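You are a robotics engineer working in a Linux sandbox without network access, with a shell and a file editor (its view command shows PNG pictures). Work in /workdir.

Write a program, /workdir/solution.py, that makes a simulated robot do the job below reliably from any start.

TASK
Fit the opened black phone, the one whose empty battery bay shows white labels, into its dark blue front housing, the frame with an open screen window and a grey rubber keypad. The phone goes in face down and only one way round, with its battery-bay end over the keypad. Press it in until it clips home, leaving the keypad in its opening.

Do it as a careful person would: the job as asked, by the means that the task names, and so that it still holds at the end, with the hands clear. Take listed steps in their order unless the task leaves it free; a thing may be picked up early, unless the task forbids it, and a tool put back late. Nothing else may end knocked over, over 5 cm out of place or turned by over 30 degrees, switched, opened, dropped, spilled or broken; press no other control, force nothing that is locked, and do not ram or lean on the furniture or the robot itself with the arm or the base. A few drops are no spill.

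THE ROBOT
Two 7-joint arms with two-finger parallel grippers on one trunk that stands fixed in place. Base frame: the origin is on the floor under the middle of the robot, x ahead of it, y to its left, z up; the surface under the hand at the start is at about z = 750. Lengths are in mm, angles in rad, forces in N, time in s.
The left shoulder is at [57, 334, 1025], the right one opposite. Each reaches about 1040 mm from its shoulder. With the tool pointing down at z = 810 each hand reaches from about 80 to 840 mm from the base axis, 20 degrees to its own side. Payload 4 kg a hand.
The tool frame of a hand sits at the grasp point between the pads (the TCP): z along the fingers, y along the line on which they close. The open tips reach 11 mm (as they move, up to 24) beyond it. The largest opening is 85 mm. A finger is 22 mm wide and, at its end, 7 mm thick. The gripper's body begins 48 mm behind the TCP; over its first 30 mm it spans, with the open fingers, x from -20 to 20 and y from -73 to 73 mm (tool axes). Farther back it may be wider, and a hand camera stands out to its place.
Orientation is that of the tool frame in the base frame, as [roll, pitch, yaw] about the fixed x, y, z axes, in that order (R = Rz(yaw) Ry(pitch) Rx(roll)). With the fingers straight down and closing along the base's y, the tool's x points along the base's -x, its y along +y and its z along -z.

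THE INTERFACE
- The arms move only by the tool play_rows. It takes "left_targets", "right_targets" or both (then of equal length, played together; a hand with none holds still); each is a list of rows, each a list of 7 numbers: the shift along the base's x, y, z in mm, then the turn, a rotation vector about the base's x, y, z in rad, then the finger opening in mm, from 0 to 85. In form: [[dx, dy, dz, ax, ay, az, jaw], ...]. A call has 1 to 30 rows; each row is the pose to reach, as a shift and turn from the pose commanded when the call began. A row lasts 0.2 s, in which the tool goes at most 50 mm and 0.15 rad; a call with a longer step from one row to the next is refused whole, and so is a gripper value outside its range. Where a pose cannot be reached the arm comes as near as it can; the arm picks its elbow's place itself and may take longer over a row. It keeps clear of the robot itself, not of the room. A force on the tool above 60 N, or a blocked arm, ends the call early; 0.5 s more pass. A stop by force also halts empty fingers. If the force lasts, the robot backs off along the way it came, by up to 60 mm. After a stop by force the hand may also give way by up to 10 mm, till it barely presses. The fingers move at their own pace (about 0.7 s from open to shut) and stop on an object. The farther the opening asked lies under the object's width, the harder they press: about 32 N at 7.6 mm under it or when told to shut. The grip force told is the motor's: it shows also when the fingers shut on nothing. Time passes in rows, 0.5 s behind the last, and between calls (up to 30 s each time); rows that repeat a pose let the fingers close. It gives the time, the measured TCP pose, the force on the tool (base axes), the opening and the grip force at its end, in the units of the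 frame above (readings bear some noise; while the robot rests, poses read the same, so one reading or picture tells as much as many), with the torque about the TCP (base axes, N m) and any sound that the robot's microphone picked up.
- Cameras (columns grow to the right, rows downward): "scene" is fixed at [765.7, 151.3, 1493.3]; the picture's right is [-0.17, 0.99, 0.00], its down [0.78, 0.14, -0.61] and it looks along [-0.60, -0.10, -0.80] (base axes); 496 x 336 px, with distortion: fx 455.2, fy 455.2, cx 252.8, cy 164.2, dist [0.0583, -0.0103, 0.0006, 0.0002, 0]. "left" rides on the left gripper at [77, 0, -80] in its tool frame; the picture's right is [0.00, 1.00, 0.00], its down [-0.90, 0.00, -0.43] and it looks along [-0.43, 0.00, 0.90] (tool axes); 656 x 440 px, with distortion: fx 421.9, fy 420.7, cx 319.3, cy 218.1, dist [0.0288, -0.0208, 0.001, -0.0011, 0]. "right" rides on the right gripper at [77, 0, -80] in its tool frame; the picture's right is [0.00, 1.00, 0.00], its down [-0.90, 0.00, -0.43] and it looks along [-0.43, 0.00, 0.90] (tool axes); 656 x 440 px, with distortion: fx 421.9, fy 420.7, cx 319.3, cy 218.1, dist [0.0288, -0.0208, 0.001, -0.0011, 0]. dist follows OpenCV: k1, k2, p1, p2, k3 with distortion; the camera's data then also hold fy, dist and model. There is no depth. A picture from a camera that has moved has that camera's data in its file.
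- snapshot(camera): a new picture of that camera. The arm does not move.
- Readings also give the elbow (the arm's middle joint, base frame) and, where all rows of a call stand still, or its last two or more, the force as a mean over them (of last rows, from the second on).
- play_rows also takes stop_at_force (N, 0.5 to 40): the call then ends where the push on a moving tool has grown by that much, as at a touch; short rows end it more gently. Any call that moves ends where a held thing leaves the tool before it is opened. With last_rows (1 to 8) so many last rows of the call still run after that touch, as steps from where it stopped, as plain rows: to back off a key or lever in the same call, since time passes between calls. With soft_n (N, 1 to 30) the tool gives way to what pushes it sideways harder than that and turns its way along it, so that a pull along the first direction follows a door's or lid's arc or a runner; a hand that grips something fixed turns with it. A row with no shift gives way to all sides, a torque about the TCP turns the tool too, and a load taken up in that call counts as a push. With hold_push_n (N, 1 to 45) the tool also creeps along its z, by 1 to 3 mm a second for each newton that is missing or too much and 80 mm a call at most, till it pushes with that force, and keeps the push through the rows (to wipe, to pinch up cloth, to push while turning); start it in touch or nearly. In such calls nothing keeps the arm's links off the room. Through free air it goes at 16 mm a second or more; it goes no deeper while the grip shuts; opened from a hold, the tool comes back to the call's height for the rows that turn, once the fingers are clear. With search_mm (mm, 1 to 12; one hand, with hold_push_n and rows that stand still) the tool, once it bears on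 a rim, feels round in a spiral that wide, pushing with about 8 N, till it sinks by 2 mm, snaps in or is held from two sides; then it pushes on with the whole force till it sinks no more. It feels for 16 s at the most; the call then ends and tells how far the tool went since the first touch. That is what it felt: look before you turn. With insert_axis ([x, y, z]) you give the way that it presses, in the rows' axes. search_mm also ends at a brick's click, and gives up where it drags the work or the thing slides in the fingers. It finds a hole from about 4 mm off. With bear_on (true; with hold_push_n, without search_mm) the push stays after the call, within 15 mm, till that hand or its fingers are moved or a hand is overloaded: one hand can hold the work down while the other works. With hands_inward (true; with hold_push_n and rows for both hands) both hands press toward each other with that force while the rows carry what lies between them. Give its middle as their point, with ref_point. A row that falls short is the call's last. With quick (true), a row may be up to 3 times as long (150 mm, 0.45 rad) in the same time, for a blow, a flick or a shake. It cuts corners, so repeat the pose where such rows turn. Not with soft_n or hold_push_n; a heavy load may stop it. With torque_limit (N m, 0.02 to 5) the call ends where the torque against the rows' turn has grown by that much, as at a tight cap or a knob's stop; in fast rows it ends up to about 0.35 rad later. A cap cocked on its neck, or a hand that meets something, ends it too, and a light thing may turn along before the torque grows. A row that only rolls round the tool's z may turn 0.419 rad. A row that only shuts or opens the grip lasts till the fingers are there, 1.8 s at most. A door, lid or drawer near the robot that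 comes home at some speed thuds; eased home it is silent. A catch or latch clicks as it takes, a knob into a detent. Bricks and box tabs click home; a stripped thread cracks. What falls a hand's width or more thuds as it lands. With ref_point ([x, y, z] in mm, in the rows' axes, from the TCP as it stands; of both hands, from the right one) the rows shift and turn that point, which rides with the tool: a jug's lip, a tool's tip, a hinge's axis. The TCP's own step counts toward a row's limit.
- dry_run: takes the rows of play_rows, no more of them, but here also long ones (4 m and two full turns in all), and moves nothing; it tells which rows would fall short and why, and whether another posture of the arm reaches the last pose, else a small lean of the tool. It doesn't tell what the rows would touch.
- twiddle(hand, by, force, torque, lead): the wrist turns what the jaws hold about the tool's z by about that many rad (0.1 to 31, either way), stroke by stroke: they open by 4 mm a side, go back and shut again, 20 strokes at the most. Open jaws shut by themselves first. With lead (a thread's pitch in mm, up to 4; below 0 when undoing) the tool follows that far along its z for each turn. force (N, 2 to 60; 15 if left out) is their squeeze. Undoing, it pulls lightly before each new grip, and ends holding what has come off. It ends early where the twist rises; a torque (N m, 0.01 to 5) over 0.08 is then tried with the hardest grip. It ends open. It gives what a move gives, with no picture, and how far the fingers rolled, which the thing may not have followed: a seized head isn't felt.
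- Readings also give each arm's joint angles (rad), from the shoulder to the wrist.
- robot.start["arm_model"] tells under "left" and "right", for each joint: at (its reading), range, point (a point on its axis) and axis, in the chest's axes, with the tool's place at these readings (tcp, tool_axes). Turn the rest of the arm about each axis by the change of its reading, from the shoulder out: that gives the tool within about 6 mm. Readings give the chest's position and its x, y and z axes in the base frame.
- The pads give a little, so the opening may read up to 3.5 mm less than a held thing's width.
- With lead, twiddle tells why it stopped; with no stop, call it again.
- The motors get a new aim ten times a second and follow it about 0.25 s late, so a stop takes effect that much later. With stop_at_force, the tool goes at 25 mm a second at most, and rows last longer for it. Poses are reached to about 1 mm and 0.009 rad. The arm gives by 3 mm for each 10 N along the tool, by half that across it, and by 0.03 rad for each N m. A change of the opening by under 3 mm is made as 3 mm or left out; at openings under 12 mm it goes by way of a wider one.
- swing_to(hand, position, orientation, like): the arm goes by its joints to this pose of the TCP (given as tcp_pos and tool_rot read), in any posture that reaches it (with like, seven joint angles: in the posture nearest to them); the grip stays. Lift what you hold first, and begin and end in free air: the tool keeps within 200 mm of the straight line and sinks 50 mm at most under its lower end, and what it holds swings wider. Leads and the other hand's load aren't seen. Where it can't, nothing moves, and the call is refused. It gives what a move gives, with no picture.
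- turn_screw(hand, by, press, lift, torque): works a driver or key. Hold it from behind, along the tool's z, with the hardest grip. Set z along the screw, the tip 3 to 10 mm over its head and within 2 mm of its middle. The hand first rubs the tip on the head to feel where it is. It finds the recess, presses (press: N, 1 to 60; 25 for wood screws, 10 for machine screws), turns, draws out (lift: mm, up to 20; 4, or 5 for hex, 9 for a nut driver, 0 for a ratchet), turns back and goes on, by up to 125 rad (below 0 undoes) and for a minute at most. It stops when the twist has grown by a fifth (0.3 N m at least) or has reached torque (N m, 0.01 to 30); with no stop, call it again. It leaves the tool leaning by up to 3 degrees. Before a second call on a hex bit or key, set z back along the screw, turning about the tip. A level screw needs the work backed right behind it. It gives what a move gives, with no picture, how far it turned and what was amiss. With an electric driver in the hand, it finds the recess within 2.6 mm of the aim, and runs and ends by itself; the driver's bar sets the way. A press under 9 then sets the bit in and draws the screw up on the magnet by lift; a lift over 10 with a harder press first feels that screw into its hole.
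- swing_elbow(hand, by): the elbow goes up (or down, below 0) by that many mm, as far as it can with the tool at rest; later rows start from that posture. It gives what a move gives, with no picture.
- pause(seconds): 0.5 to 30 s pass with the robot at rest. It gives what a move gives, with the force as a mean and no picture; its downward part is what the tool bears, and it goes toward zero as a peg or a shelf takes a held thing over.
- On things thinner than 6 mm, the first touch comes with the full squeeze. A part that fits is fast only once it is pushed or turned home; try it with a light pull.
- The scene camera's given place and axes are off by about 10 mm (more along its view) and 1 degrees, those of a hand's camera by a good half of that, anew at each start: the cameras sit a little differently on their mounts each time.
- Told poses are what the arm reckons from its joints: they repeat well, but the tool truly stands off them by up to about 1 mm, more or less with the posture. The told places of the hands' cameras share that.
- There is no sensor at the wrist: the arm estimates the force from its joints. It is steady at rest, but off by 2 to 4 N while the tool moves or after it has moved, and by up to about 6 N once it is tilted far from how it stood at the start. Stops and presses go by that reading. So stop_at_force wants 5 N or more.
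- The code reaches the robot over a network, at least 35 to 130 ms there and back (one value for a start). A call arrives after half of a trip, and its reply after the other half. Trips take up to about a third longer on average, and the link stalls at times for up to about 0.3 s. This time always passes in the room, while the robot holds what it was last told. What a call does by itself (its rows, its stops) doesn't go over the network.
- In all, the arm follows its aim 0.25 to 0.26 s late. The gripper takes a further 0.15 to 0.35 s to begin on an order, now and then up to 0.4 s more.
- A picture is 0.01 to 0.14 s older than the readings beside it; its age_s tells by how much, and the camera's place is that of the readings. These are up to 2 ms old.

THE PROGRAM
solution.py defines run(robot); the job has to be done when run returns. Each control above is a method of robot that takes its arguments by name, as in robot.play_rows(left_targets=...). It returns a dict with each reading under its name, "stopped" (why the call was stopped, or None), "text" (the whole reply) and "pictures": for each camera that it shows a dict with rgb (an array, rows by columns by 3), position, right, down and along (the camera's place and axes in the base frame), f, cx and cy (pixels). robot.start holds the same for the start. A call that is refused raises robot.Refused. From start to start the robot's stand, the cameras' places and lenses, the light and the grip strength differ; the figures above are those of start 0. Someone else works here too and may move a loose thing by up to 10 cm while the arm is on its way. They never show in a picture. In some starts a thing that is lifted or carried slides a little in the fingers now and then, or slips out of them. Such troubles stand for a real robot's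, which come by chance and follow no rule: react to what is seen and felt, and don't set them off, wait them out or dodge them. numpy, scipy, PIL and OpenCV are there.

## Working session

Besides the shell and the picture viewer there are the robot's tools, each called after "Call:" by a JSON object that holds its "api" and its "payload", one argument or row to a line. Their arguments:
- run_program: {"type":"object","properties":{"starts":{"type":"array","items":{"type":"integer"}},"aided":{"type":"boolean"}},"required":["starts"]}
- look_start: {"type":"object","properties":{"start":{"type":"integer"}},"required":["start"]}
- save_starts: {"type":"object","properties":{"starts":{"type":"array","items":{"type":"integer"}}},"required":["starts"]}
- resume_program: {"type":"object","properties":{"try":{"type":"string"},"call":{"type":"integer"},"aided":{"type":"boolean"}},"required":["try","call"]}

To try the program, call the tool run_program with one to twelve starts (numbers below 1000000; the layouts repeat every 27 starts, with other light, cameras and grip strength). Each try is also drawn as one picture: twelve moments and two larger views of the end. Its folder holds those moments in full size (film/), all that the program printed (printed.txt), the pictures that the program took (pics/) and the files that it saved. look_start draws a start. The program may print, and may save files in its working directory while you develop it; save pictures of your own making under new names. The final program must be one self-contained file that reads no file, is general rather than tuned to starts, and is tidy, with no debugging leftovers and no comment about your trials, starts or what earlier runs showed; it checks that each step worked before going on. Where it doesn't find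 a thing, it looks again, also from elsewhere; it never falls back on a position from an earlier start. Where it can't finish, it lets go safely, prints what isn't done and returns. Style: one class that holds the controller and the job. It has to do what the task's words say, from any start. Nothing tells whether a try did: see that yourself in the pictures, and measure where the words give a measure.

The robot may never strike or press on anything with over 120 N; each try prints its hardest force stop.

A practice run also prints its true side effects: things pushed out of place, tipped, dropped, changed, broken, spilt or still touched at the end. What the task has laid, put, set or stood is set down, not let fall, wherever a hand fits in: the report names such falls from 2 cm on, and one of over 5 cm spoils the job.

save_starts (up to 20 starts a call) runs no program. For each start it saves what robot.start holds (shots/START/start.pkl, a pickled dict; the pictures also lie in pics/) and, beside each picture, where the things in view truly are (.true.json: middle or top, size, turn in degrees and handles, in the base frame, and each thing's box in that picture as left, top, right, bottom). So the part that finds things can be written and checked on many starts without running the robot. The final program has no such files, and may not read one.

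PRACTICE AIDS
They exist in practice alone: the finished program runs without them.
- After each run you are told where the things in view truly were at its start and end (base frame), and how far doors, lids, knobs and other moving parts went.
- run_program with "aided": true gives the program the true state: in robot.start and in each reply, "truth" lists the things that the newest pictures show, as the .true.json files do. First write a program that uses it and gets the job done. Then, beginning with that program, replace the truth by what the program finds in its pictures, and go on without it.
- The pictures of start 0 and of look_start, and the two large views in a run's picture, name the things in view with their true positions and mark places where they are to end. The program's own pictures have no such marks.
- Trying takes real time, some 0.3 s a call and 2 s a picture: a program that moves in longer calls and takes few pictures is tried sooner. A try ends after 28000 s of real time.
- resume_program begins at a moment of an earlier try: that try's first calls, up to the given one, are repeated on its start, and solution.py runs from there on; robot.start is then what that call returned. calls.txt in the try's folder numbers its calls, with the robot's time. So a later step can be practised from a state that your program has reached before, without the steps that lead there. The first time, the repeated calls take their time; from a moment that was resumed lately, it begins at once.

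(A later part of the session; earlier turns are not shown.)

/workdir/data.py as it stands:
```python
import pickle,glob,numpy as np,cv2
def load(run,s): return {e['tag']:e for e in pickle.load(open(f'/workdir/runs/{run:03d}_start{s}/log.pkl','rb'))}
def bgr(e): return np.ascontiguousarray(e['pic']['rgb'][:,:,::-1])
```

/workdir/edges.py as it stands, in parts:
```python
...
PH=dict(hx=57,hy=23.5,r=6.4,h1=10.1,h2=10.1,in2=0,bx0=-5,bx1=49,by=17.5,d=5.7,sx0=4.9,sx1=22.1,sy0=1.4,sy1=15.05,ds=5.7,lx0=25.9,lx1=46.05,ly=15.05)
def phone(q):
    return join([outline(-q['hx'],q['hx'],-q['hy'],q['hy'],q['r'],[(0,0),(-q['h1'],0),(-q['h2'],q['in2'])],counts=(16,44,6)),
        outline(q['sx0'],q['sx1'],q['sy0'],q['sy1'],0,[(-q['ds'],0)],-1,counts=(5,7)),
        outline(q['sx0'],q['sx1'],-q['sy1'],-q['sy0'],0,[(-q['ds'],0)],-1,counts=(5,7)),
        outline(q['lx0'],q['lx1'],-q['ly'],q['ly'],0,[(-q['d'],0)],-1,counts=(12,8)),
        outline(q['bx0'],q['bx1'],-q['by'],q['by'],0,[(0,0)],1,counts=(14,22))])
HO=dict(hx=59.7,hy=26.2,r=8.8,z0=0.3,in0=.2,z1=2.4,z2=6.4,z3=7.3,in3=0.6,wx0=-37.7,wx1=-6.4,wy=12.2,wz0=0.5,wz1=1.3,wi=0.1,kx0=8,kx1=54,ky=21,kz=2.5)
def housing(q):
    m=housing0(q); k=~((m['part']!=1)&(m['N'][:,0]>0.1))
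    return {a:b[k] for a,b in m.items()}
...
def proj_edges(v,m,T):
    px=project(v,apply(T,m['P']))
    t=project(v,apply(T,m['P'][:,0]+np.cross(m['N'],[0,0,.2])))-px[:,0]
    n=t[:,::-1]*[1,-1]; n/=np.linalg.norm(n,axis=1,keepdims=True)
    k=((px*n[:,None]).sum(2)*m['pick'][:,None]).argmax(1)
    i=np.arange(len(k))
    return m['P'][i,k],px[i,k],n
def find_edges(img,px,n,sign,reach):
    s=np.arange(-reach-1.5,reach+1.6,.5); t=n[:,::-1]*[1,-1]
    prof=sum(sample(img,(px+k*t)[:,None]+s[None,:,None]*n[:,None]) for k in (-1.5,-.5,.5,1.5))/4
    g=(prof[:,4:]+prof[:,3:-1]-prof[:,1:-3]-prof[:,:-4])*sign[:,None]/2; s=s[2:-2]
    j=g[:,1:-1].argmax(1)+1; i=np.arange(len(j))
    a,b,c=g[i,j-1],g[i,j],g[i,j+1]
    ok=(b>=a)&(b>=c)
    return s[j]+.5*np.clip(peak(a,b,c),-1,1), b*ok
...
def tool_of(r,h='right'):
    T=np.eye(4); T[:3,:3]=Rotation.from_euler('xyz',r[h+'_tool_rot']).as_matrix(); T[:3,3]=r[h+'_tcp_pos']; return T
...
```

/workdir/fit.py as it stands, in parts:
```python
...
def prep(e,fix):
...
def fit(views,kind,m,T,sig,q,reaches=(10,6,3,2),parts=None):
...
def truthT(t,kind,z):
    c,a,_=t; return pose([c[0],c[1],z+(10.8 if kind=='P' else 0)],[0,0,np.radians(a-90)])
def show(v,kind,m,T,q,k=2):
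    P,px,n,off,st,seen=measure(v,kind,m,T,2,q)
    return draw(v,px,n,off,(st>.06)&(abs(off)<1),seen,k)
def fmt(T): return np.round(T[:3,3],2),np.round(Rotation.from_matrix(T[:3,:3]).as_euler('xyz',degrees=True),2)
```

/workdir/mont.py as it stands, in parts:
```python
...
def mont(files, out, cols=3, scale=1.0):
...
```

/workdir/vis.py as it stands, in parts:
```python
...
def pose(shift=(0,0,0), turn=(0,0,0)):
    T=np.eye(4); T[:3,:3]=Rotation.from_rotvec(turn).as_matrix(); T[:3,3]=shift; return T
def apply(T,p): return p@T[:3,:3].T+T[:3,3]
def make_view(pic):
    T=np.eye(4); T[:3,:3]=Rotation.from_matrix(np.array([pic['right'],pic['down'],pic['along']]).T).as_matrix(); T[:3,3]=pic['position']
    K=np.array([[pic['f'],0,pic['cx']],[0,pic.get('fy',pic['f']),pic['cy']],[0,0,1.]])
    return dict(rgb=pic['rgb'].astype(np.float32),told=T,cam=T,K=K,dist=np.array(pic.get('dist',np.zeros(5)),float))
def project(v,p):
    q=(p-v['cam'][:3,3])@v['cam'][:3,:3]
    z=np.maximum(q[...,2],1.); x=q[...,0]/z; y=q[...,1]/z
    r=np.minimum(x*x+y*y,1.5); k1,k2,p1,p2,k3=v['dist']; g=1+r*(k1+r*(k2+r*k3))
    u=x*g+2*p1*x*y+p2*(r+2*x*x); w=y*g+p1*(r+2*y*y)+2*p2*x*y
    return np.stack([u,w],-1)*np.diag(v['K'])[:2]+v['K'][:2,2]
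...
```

```bash
cd /workdir; python - <<'E'
import re
s=open('edges.py').read()
s=re.sub(r"HO=dict\(.*\)","HO=dict(hx=59.65,hy=26.15,r=8.4,z0=0.3,in0=.2,z1=2.4,z2=6.4,z3=7.3,in3=0.6,wx0=-37.75,wx1=-6.4,wy=12.2,wz0=0.5,wz1=1.1,wi=0.0,kx0=7.9,kx1=54,ky=21,kz=2.45)",s)
open('edges.py','w').write(s)
E
cat > t9.py <<'E'
from fit import *; from mont import mont
import sys
np.set_printoptions(suppress=True,linewidth=200)
cal=pickle.load(open('tmp/cal10.pkl','rb'))
mp,mh=phone(PH),housing(HO)
def cover(v,T):
    hull=cv2.convexHull(np.round(project(v,apply(T,mp['P'][mp['part']==0].reshape(-1,3)))).astype(np.int32))
    m=np.zeros_like(v['mask']); cv2.fillConvexPoly(m,hull,1); m=cv2.dilate(m,np.ones((7,7),np.uint8))
    return dict(v,mask=v['mask']|m)
def six(T): return np.r_[T[:3,3],Rotation.from_matrix(T[:3,:3]).as_euler('xyz',degrees=True)].round(2)
inv=np.linalg.inv
ims=[]
F=pose(turn=[0,np.pi,0])
for s in map(int,sys.argv[1:]):
    d=load(10,s); fix,z=cal[s]
    P,_,_,_=fit([prep(d['P0'],fix)],'P',mp,truthT(d['P0']['truth']['P'],'P',z),[5,5,3,.05,.05,.1,.5],PH); print('P0',six(P))
    H,_,_,_=fit([prep(d['H0'],fix)],'H',mh,truthT(d['H0']['truth']['H'],'H',z),[5,5,.1,.001,.001,.1,.5],HO); print('H0',six(H))
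    G=None
    for tag in ['P795','P778','grip','lift','beside','over']+[a+str(k) for k in range(22) for a in 'hd']:
        if tag not in d: break
        v=prep(d[tag],fix); tool=v['tool']@F
        if G is not None: P=tool@G
        P,x,r,o=fit([v],'P',mp,P,[2,2,2,.05,.05,.05,.5],PH,(6,3,2))
        if tag[0]!='P': G=inv(tool)@P
        out=[tag,'G',six(inv(tool)@P),'%.2f %d'%(np.median(abs(r)),len(r))]
        if tag[0] in 'boh' or tag[0]=='d':
            vc=cover(v,P)
            H,x,r,o=fit([vc],'H',mh,H,[3,3,.01,.0001,.0001,.05 if tag=='beside' else .003,.1],HO,(8,3,2)); out+=['H',six(H)[[0,1,5]],len(r),'rel',six(inv(H)@P@pose([0,0,-10.1])),d[tag]['read']['right_contact_force'],d[tag]['read']['right_tcp_pos'][2]]
            if tag in('beside','h0','d0'): ims+=[show(v,'P',mp,P,PH)[:,300:1100],show(vc,'H',mh,H,HO)[:,300:1100]]
        print(*out)
mont(ims[:6],'tmp/a.png',3,.8)
E
python t9.py 6
```

```text
P0 [409.6    0.76 759.17  -1.14  -0.13  -0.02]
H0 [409.9  140.44 748.52   0.    -0.    -0.01]
P795 G [ -0.41   1.72 -35.41  -1.05   0.2    0.19] 0.10 237
P778 G [ -0.09   1.37 -18.77  -1.14   0.17   0.17] 0.08 213
grip G [ -0.32   0.28 -19.12  -1.22   0.16  -0.15] 0.08 165
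lift G [  0.05   0.33 -19.01  -1.28   0.22  -0.13] 0.08 165
beside G [ -0.22   0.45 -19.29  -1.28   0.16  -0.14] 0.08 163 H [409.87 140.34  -0.01] 140 rel [ -0.11 -66.09  17.99  -1.24  -0.01  -0.33] [3.9, 0.1, 2.4] 795.9
over G [ -0.18   0.21 -18.97  -1.32   0.1   -0.12] 0.08 130 H [409.84 140.29  -0.  ] 29 rel [ 0.26 -1.19 18.21 -1.28 -0.07 -0.32] [0.6, -0.1, 1.2] 795.8
h0 G [ -0.42   0.25 -19.08  -1.22   0.1   -0.12] 0.07 131 H [409.92 140.31  -0.02] 30 rel [ 0.53 -0.72 10.   -1.31 -0.07 -0.31] [2.8, 0.4, 2.2] 787.7
d0 G [ -0.36   0.35 -18.88  -1.25   0.07  -0.24] 0.08 128 H [410.67 140.7   -0.03] 30 rel [ 0.48 -0.68  7.4  -1.27 -0.56 -0.31] [1.7, 2.2, 3.5] 784.9
h1 G [ -0.35   0.29 -18.97  -1.31   0.    -0.2 ] 0.08 130 H [410.27 140.5   -0.07] 29 rel [ 0.44 -1.15 10.31 -1.51 -0.11 -0.22] [1.5, 1.9, 0.6] 787.9
d1 G [ -1.43   0.18 -18.13  -1.71  -0.39  -0.12] 0.28 155 H [411.09 140.8   -0.04] 28 rel [-0.92 -0.63  7.85 -1.75 -1.08 -0.41] [1.2, 1.2, 5.3] 784.6
h2 G [ -0.27   0.12 -19.08  -1.3   -0.08  -0.19] 0.08 135 H [409.59 140.45  -0.06] 30 rel [ 0.7  -0.56 10.01 -1.5  -0.19 -0.73] [1.4, 1.1, 0.0] 787.7
d2 G [ -0.66   0.4  -18.42  -1.2   -0.    -0.06] 0.11 132 H [409.89 140.85  -0.11] 30 rel [ 1.34 -0.43  7.46 -1.16 -0.57 -0.55] [-0.1, 1.0, 4.5] 784.5
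h3 G [ -0.26   0.26 -19.06  -1.08  -0.06  -0.18] 0.09 137 H [409.6  140.42  -0.15] 30 rel [ 2.22 -1.21  9.82 -1.4  -0.17 -0.12] [0.8, 3.1, 1.3] 787.5
d3 G [ -1.09   0.81 -17.55  -1.63   0.52  -0.59] 0.27 130 H [410.55 140.76  -0.13] 28 rel [ 0.97 -0.61  8.23 -1.59 -0.11 -0.55] [-0.7, 0.5, 5.4] 784.4
h4 G [ -1.96   0.44 -18.36  -2.54  -1.33  -0.19] 0.36 150 H [409.71 140.08  -0.14] 25 rel [-1.68 -1.32 10.84 -2.8  -1.44 -0.14] [1.2, 0.5, 0.9] 787.8
d4 G [ -0.98   0.79 -17.98  -1.62   0.58  -0.57] 0.23 152 H [409.69 139.97  -0.16] 28 rel [-1.22 -0.79  5.8  -1.89  0.46 -0.51] [0.4, 0.2, -1.7] 782.4
h5 G [ -1.87   0.33 -18.31  -2.74  -1.37  -0.16] 0.31 152 H [409.65 139.53  -0.16] 26 rel [-1.73 -0.97 10.99 -2.94 -1.48 -0.6 ] [0.3, 0.0, -0.7] 787.9
d5 G [ -1.54   0.48 -18.64  -2.24  -0.92  -0.21] 0.23 156 H [409.54 139.72  -0.16] 28 rel [-1.13 -0.95  7.25 -2.67 -1.09 -0.65] [0.6, -0.1, 4.3] 784.5
h6 G [ -1.19   0.63 -18.87  -1.58  -0.79  -0.2 ] 0.20 154 H [409.54 139.28  -0.18] 26 rel [-1.83 -0.79 10.62 -1.9  -0.9  -0.11] [1.4, 0.3, 0.4] 788.1
d6 G [ -0.93   0.5  -18.84  -1.33  -0.39  -0.21] 0.14 154 H [409.53 139.39  -0.25] 27 rel [-1.63 -0.85  7.55 -1.36 -0.1  -0.05] [0.6, -0.6, 4.4] 785.0
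h7 G [ -0.53   0.32 -18.94  -1.13  -0.02  -0.03] 0.11 132 H [409.97 138.92  -0.22] 30 rel [ 0.27  0.41 10.44 -1.33 -0.14 -0.94] [-0.6, -1.3, 1.0] 788.0
d7 G [ -0.8   -0.09 -18.07  -0.91   0.29   0.2 ] 0.19 132 H [409.91 139.4   -0.21] 33 rel [-0.36  0.81  8.72 -0.82  0.29 -0.71] [-1.1, -2.0, 5.4] 785.4
h8 G [ -0.31   0.37 -18.93  -1.21  -0.21  -0.15] 0.06 132 H [410.02 138.81  -0.12] 30 rel [ 0.56 -0.65  9.85 -1.41 -0.32 -0.64] [-0.4, 2.2, -0.1] 787.4
d8 G [ -0.23   0.26 -18.74  -1.2   -0.12  -0.1 ] 0.09 130 H [410.64 139.28  -0.02] 30 rel [ 0.63 -0.52  7.34 -1.17 -0.69 -0.69] [2.4, 3.9, 3.0] 784.7
h9 G [ -0.58   0.39 -19.1   -1.13  -0.17  -0.14] 0.07 131 H [409.29 138.72   0.06] 30 rel [ 1.82 -0.6   9.89 -1.45 -0.28  0.57] [1.0, -0.2, -0.8] 787.6
d9 G [ -0.42   0.29 -18.88  -1.18  -0.14  -0.1 ] 0.08 129 H [409.69 139.17   0.17] 31 rel [ 2.47  0.05  7.2  -1.27 -0.65  0.44] [1.6, -0.6, 3.5] 784.7
h10 G [ -0.48   0.22 -19.05  -1.2   -0.16  -0.19] 0.07 130 H [409.23 139.2    0.25] 29 rel [ 0.28  0.8  10.44 -1.41 -0.27  0.4 ] [0.9, -0.5, 0.2] 788.1
d10 G [ -1.7   -0.04 -17.42  -0.54   0.4    0.48] 0.29 150 H [409.91 139.64   0.32] 27 rel [-1.23  0.7   8.75 -0.57 -0.12  0.95] [0.9, 0.9, 4.2] 784.8
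h11 G [ -0.33   0.4  -18.97  -1.13  -0.17  -0.19] 0.08 128 H [409.24 139.55   0.26] 30 rel [ 1.42 -0.82 10.12 -1.45 -0.28  0.84] [1.1, 1.7, 1.1] 787.7
d11 G [ -0.33   0.45 -18.89  -1.28  -0.17  -0.25] 0.09 127 H [409.69 139.99   0.22] 31 rel [ 1.44 -0.42  7.6  -1.37 -0.46  0.83] [0.9, -0.4, 6.3] 785.1
h12 G [ -0.08   0.72 -18.93  -1.13  -0.33  -0.17] 0.06 130 H [409.54 139.98   0.17] 30 rel [ 0.75 -0.62 10.46 -1.45 -0.33 -0.42] [1.9, 2.3, 0.3] 788.0
d12 G [ -0.39   0.3  -18.6   -1.27  -0.05  -0.27] 0.14 130 H [410.44 140.22   0.15] 30 rel [ 0.19 -0.69  7.59 -1.36 -0.45 -0.51] [2.0, 0.9, 3.0] 784.8
h13 G [ -0.61   0.41 -18.95  -1.19  -0.32  -0.15] 0.07 131 H [409.33 139.93   0.1 ] 30 rel [ 0.81 -0.89  9.94 -1.51 -0.32 -0.33] [1.3, 1.7, -0.7] 787.5
d13 G [ -2.08   0.36 -18.2   -1.81  -1.    -0.19] 0.32 154 H [410.3  140.07   0.08] 28 rel [-0.91 -0.57  7.98 -1.9  -1.4  -0.36] [1.3, 0.9, 4.7] 784.8
h14 G [ -1.85   0.31 -18.31  -2.55  -1.37  -0.16] 0.31 139 H [409.53 140.1    0.01] 26 rel [-1.33 -0.99 10.9  -2.81 -1.36  0.62] [1.3, 1.3, -1.0] 787.8
d14 G [ -1.54   0.67 -18.37  -1.86  -0.7   -0.18] 0.32 153 H [409.68 140.12  -0.07] 29 rel [-1.08 -0.39  7.43 -2.24 -0.53  0.57] [1.9, 1.2, 4.5] 784.4
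h15 G [ -0.36   0.29 -19.01  -1.23  -0.25  -0.16] 0.07 130 H [409.85 139.83  -0.13] 30 rel [ 1.6  -0.91 10.07 -1.55 -0.36 -0.05] [2.6, 1.4, -0.2] 787.7
d15 G [ -0.67   0.37 -18.71  -1.12  -0.18  -0.07] 0.09 133 H [410.2  140.05  -0.09] 30 rel [ 1.42 -0.22  7.28 -1.22 -0.7  -0.06] [1.5, 1.7, 1.8] 784.6
h16 G [ -0.34   0.43 -19.12  -1.17  -0.3   -0.2 ] 0.07 131 H [409.79 139.62  -0.16] 29 rel [ 0.48 -1.05  9.97 -1.49 -0.42 -0.01] [0.4, 0.3, 1.4] 787.7
d16 G [ -0.35   0.56 -18.67  -1.21  -0.2   -0.2 ] 0.09 133 H [410.11 140.06  -0.19] 30 rel [ 0.34 -0.66  7.21 -1.3  -0.72 -0.11] [0.8, 1.8, 4.3] 784.5
h17 G [ -0.34   0.43 -18.65  -1.09  -0.19  -0.04] 0.10 132 H [409.74 139.48  -0.2 ] 29 rel [ 0.25  0.6  10.34 -1.41 -0.19 -0.33] [3.1, 1.5, 1.2] 787.6
d17 G [ -1.51  -0.06 -17.56  -0.62   0.37   0.42] 0.29 135 H [409.66 139.83  -0.28] 28 rel [-0.72  0.76  9.23 -0.53  0.54  0.21] [2.1, 2.1, 6.3] 785.4
h18 G [ -2.23   0.53 -18.17  -3.01  -1.7   -0.1 ] 0.36 138 H [409.95 139.65  -0.28] 2 rel [-3.48 -1.53 10.33 -3.33 -1.69  0.16] [-0.1, 2.8, -0.4] 787.1
d18 G [ -2.23   0.54 -18.31  -1.65  -1.65  -0.09] 0.40 149 H [409.95 139.65  -0.28] 0 rel [-3.34 -0.17  8.19 -1.74 -1.36  0.22] [0.8, 2.3, 5.2] 785.1
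h19 G [ -1.98   0.49 -18.43  -2.84  -1.43  -0.12] 0.33 149 H [410.23 138.41  -0.2 ] 27 rel [-1.61 -0.71 10.87 -3.27 -1.55 -0.92] [1.2, 1.8, 2.5] 787.9
d19 G [ -1.48   0.61 -18.55  -2.36  -0.95  -0.04] 0.32 157 H [410.96 139.19  -0.13] 28 rel [-1.06 -0.92  7.54 -2.45 -1.35 -0.92] [1.2, 0.6, 4.6] 784.7
h20 G [ -1.94   0.46 -18.49  -2.41  -1.64  -0.15] 0.31 148 H [410.85 139.13  -0.07] 26 rel [-1.49 -0.43 10.51 -2.85 -1.64  0.43] [1.4, -0.6, -1.8] 787.6
d20 G [ -1.2    0.41 -17.97  -1.26  -0.42  -0.16] 0.23 152 H [410.83 139.12  -0.02] 28 rel [-1.   -0.15  6.12 -1.7  -0.53  0.36] [-0.1, -0.3, 0.0] 782.7
h21 G [ -0.59   0.65 -18.76  -1.44  -0.73  -0.12] 0.12 150 H [410.69 139.24   0.03] 25 rel [-1.95 -0.93 10.33 -1.82 -0.73 -0.18] [0.1, 0.7, 0.7] 787.7
d21 G [ -0.16   0.4  -19.13  -1.13  -0.42  -0.12] 0.08 149 H [410.8  139.26   0.01] 27 rel [-1.64 -0.58  7.36 -1.17 -0.13 -0.16] [1.1, -0.3, 4.0] 785.1
```

View /workdir/tmp/a.png

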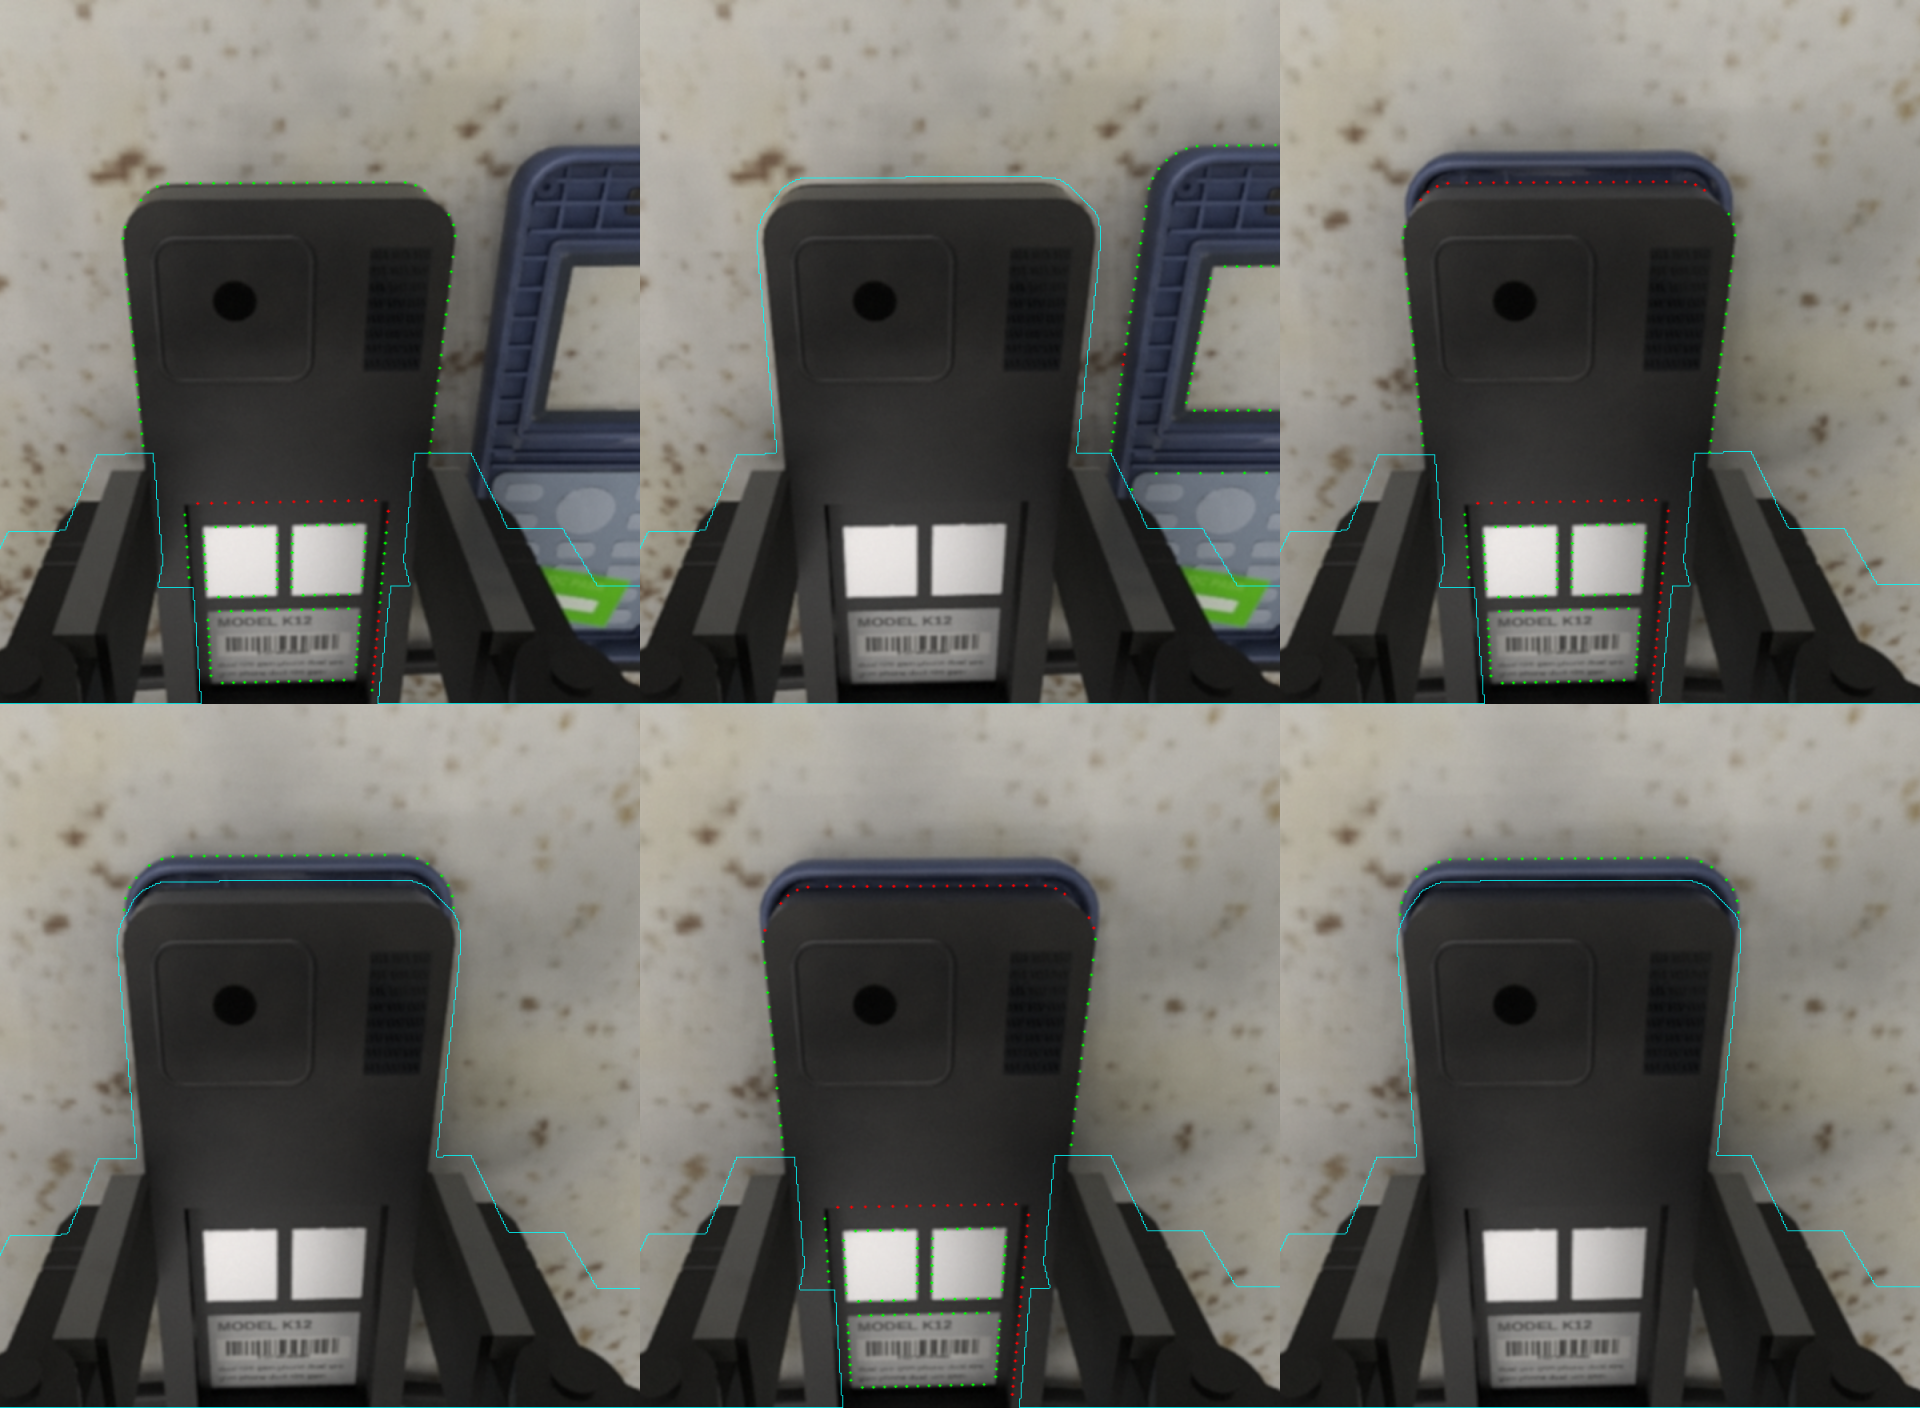

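```bash
cd /workdir; cat > t10.py <<'E'
from fit import *
np.set_printoptions(suppress=True,linewidth=200)
inv=np.linalg.inv
def six(T): return np.r_[T[:3,3],Rotation.from_matrix(T[:3,:3]).as_euler('xyz',degrees=True)]
for s in (6,16,5):
    d=load(10,s); E=[];M=[]
    for k in range(22):
        e=d['h%d'%k]; tool=tool_of(e['read']); C=pose(*e['cmd']); v=make_view(e['pic'])
        E.append(np.r_[tool[:3,3]-C[:3,3],np.degrees(Rotation.from_matrix(tool[:3,:3]@C[:3,:3].T).as_rotvec())]); M.append(six(inv(tool)@v['told']))
    E=np.array(E);M=np.array(M)
    print(s,'err mean',E.mean(0).round(2),'std',E.std(0).round(2),'max',abs(E-E.mean(0)).max(0).round(2)); print('   mount',M.mean(0).round(2),M.std(0).round(3))
    for t in ['c0','H0','P0','P795','P778','lift','beside','over']:
        e=d[t]; tool=tool_of(e['read']); C=pose(*e['cmd']); print('      ',t,(tool[:3,3]-C[:3,3]).round(2),end='')
    print()
print(d['h0']['pic'].keys(), d['h0']['pic']['position'], d['h0']['pic']['right'])
print(d['h0']['read']['text'])
E
python t10.py
cat > t11.py <<'E'
from fit import *; from mont import mont
ims=[]
for run,s,t in [(10,6,'h0'),(10,16,'d0'),(10,5,'beside'),(10,8,'after'),(8,12,'after'),(8,20,'after'),(8,2,'hover'),(8,3,'hover'),(8,4,'after'),(8,9,'hover'),(10,1,'H1'),(8,5,'after')]:
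    e=load(run,s)[t]; rgb=e['pic']['rgb'].astype(np.float32); g=rgb.mean(2); pale=rgb[(g>np.percentile(g,60))&(g<np.percentile(g,90))]
    w=cv2.GaussianBlur(rgb/np.median(pale,0),(0,0),.8); b=(w[...,2]-w[...,0])/(w[...,2]+w[...,0]+.05)
    print(s,np.median(pale,0))
    ims.append(np.hstack([bgr(e)[:,130:530],cv2.applyColorMap(np.clip(b[:,130:530]*255/.4,0,255).astype(np.uint8),cv2.COLORMAP_JET)]))
mont(ims,'tmp/a.png',3,.75)
E
python t11.py
```

```text
6 err mean [ 0.1  -0.63 -0.27 -0.29 -0.08 -0.05] std [0.27 0.26 0.23 0.08 0.06 0.12] max [0.57 0.51 0.63 0.2  0.09 0.3 ]
   mount [ 77.26  -0.   -78.81 -25.42   0.09  90.11] [0.127 0.137 0.076 0.045 0.042 0.023]
       c0 [-0.4  0.2  0. ]       H0 [-0.3 -1.  -0.1]       P0 [ 0.5  0.6 -0.6]       P795 [-0.2 -0.8 -0.3]       P778 [-0.2 -0.8 -0.1]       lift [-0.3 -1.1 -0.7]       beside [-0.1 -1.  -0.1]       over [ 0.2 -0.9 -0.2]
16 err mean [-0.16 -0.56 -0.25  0.16  0.01 -0.12] std [0.34 0.24 0.25 0.06 0.03 0.1 ] max [0.74 0.5  0.55 0.07 0.1  0.22]
   mount [ 76.51  -0.06 -78.42 -25.42  -0.13  90.03] [0.126 0.21  0.119 0.025 0.05  0.032]
       c0 [ 0.  -0.2  0.2]       H0 [-0.1 -0.1 -0.1]       P0 [-0.4 -0.4  0.1]       P795 [ 0.1 -0.6 -0.3]       P778 [ 0.2 -0.4  0. ]       lift [-0.5 -0.6 -0.2]       beside [-0.1 -0.5 -0.2]       over [-0.3 -0.6  0. ]
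5 err mean [-0.74 -0.34 -0.1  -0.31 -0.23  0.01] std [0.27 0.29 0.26 0.03 0.03 0.06] max [0.64 0.55 0.6  0.1  0.06 0.16]
   mount [ 77.02   0.38 -78.44 -25.46   0.03  90.  ] [0.153 0.186 0.153 0.036 0.036 0.025]
       c0 [-0.6  0.   0.1]       H0 [-1.1 -0.6  0.5]       P0 [-1.1  0.1  0.3]       P795 [-0.8  0.1 -0.1]       P778 [-0.5  0.3 -0.1]       lift [-0.3  0.1 -0.1]       beside [-0.8 -0.5  0. ]       over [-0.5 -0.6 -0.1]
dict_keys(['position', 'right', 'down', 'along', 'f', 'cx', 'cy', 'fy', 'dist', 'model', 'age_s', 'rgb']) [331.4  90.7 866.1] [ 0.0004  1.     -0.0055]
time: 94.3
left_tcp_pos: [430.0, 429.3, 1049.8]
left_tool_rot: [3.141, 0.0, 3.141]
left_contact_force: [0.2, -0.3, -1.0]
left_mean force: [0.08, -0.34, -1.05]
left_wrist_torque: [-0.04, -0.01, -0.01]
left_grip_width: 85.0
left_grip_force: 0.0
left_joint angles: [-1.15, 0.483, -1.342, 1.609, 0.475, 1.431, 2.906]
left_elbow: [128.0, 508.0, 1399.9]
right_tcp_pos: [408.9, 89.6, 787.8]
right_tool_rot: [-3.136, 0.004, 3.141]
right_contact_force: [1.0, -0.4, -0.6]
right_mean force: [1.0, -0.33, -0.5]
right_wrist_torque: [0.15, -0.05, 0.21]
right_grip_width: 46.5
right_grip_force: 33.0
right_joint angles: [0.572, 0.922, -0.562, 1.45, 0.564, 0.937, 1.845]
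right_elbow: [342.9, -155.0, 1281.9]
chest position: [-0.1, 0.2, 1024.6]
chest axes: [[1.0, 0.0, 0.0], [0.0, 1.0, 0.0], [0.0, 0.0, 1.0]]
6 [177. 173. 164.]
16 [143. 147. 141.]
5 [188. 192. 195.]
8 [150. 154. 153.]
12 [162. 162. 166.]
20 [209. 207. 189.]
2 [158. 155. 151.]
3 [150. 153. 156.]
4 [186. 179. 171.]
9 [183. 169. 155.]
1 [140. 141. 143.]
5 [191. 195. 200.]
```

View /workdir/tmp/a.png

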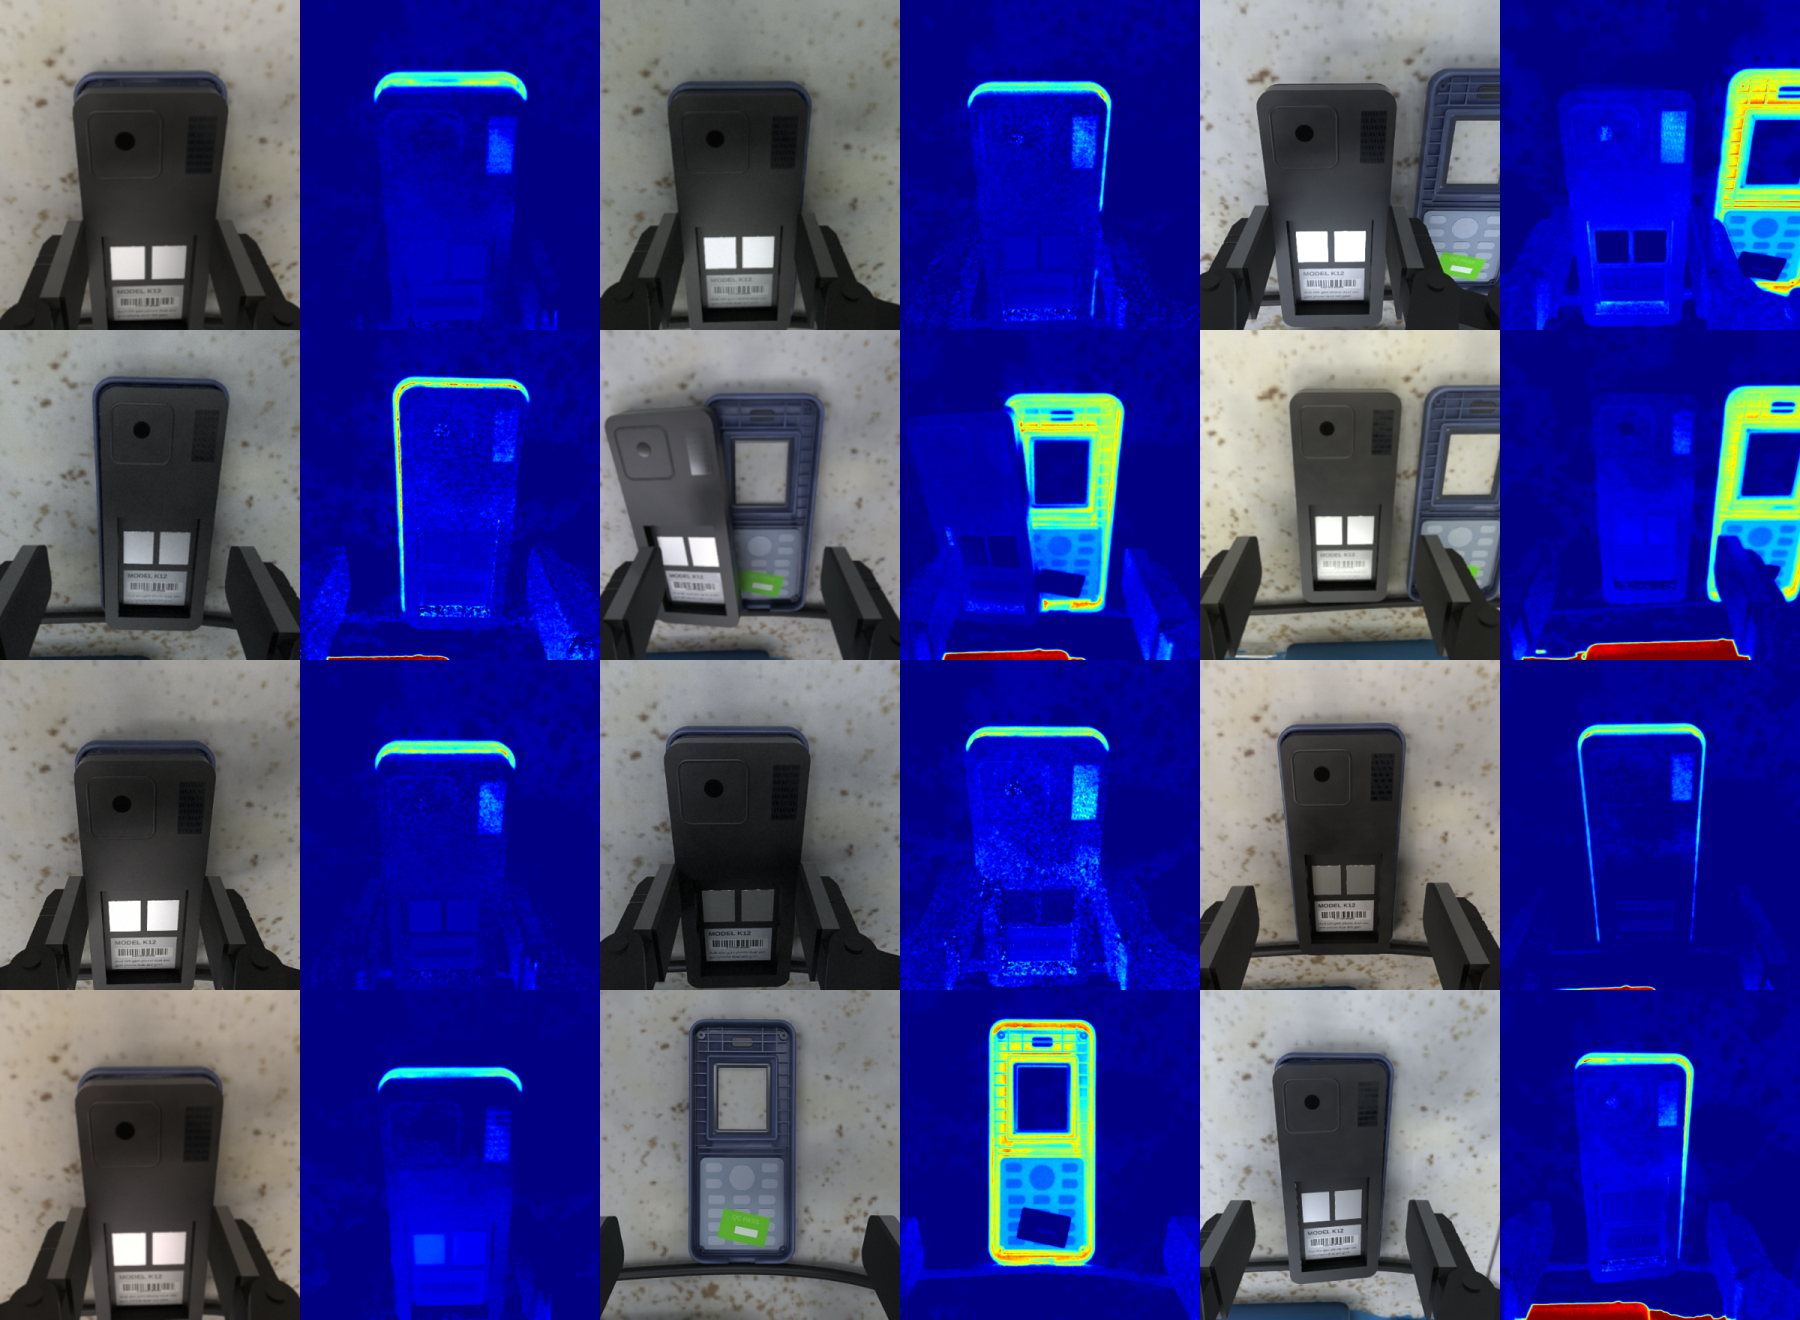

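```bash
cd /workdir; cat > t12.py <<'E'
from fit import *; from mont import mont
np.set_printoptions(suppress=True,linewidth=200)
cal=pickle.load(open('tmp/cal10.pkl','rb')); mp=phone(PH); mh=housing(HO)
def lens(x):
    a=np.arange(24)*np.pi/12; N=np.c_[np.cos(a),np.sin(a),0*a]
    return dict(P=(N*x[3]+x[:3])[:,None],N=N,sign=np.ones(24),pick=np.ones(24))
V=[]
for s in cal:
    d=load(10,s); fix,z=cal[s]
    for t in ['P0','P2','P3','P4','P5','P6','P795','P778']:
        v=prep(d[t],fix); T,x,r,o=fit([v],'P',mp,truthT(d[t]['truth']['P'],'P',z),[5,5,3,.05,.05,.1,.5],PH); V.append((v,T))
x=np.array([-41,-7.5,0,3.2])
for reach in (6,3,2):
    obs=[]
    for v,T in V:
        m=lens(x); P,px,n=proj_edges(v,m,T); off,st=find_edges(v['P'],px,n,m['sign'],reach); g=st>.04
        obs.append((v,T,g,px[g]+n[g]*off[g,None],n[g]))
    f=lambda x: np.concatenate([((project(v,apply(T,lens(x)['P'][g,0]))-e)*n).sum(1) for v,T,g,e,n in obs])
    x=least_squares(f,x,loss='cauchy',f_scale=.5).x; print(x,len(f(x)),np.median(abs(f(x))))
for s in (6,16,5):
    d=load(10,s); fix,z=cal[s]; v=prep(d['after'],fix); T=truthT(d['after']['truth']['P'],'P',z+2.5)
    T,x,r,o=fit([v],'P',mp,T,[5,5,3,.05,.05,.1,.5],PH,parts=[1,2,3,4]); print(s,fmt(T),T[2,3]-z)
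    H,x,r,o=fit([v],'H',mh,truthT(d['after']['truth']['H'],'H',z),[5,5,.1,.001,.001,.1,.5],HO,parts=[0]); print(fmt(H))
E
python t12.py; python -c "import cv2,scipy,numpy;print(cv2.__version__,scipy.__version__,numpy.__version__)"; ls shots/0 shots/0/pics; cat shots/0/pics/000_right.true.json | head -c 900
```

```text
[-41.95976788  -7.97931267   0.36861722   3.09844852] 913 0.21995467708291605
[-41.9625815   -7.98185942   0.38629029   3.17124044] 909 0.14655898559071373
[-41.9629387   -7.98185866   0.39092481   3.17160209] 893 0.13489568323738407
6 (array([410.53, 138.91, 761.54]), array([-0.48, -0.93, -0.05])) 13.026144677995717
(array([410.7, 139.4, 748.5]), array([-0.  , -0.  , -0.11]))
16 (array([406.86,  90.51, 761.66]), array([-0.59, -0.83,  0.14])) 13.359714723336651
(array([407.52,  90.28, 748.29]), array([-0.  , -0.01,  0.21]))
5 (array([409.22,  91.88, 761.2 ]), array([-0.7 , -0.78, -0.02])) 13.112534970260413
(array([409.96,  91.87, 748.08]), array([-0.  , -0.  , -0.01]))
4.12.0 1.16.1 2.3.5
shots/0:
pics
start.pkl

shots/0/pics:
000_left.json
000_left.png
000_left.true.json
000_right.json
000_right.png
000_right.true.json
000_scene.json
000_scene.png
000_scene.true.json
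{"time_s": 0.0, "things": [{"name": "phone front housing", "centre": [410.0, 140.0, 754.0], "size": [52.0, 119.0, 7.0], "yaw": 90.0, "tilt": 0, "foot_top_z": [750.0, 757.0], "box": [606, -12, 660, 40]}, {"name": "hot air station plug", "centre": [510.0, 350.0, 783.0], "size": [36.0, 40.0, 43.0], "yaw": 90.0, "tilt": 0, "foot_top_z": [761.0, 804.0]}, {"name": "charging hub plug", "centre": [510.0, 447.0, 783.0], "size": [36.0, 40.0, 43.0], "yaw": 90.0, "tilt": 0, "foot_top_z": [761.0, 804.0]}, {"name": "hot air handpiece", "centre": [584.0, -188.0, 795.0], "size": [184.0, 32.0, 32.0], "yaw": -180.0, "tilt": 15, "foot_top_z": [756.0, 834.0], "box": [148, 88, 220, 300]}, {"name": "red screwdriver", "centre": [536.0, -38.0, 756.0], "size": [124.0, 15.0, 15.0], "yaw": 98.0, "tilt": 1, "foot_top_z": [748.0, 765.0], "box": [305, 121, 467, 154]}, {"name": "yellow screwdriver", "centre": [513.0, 
```

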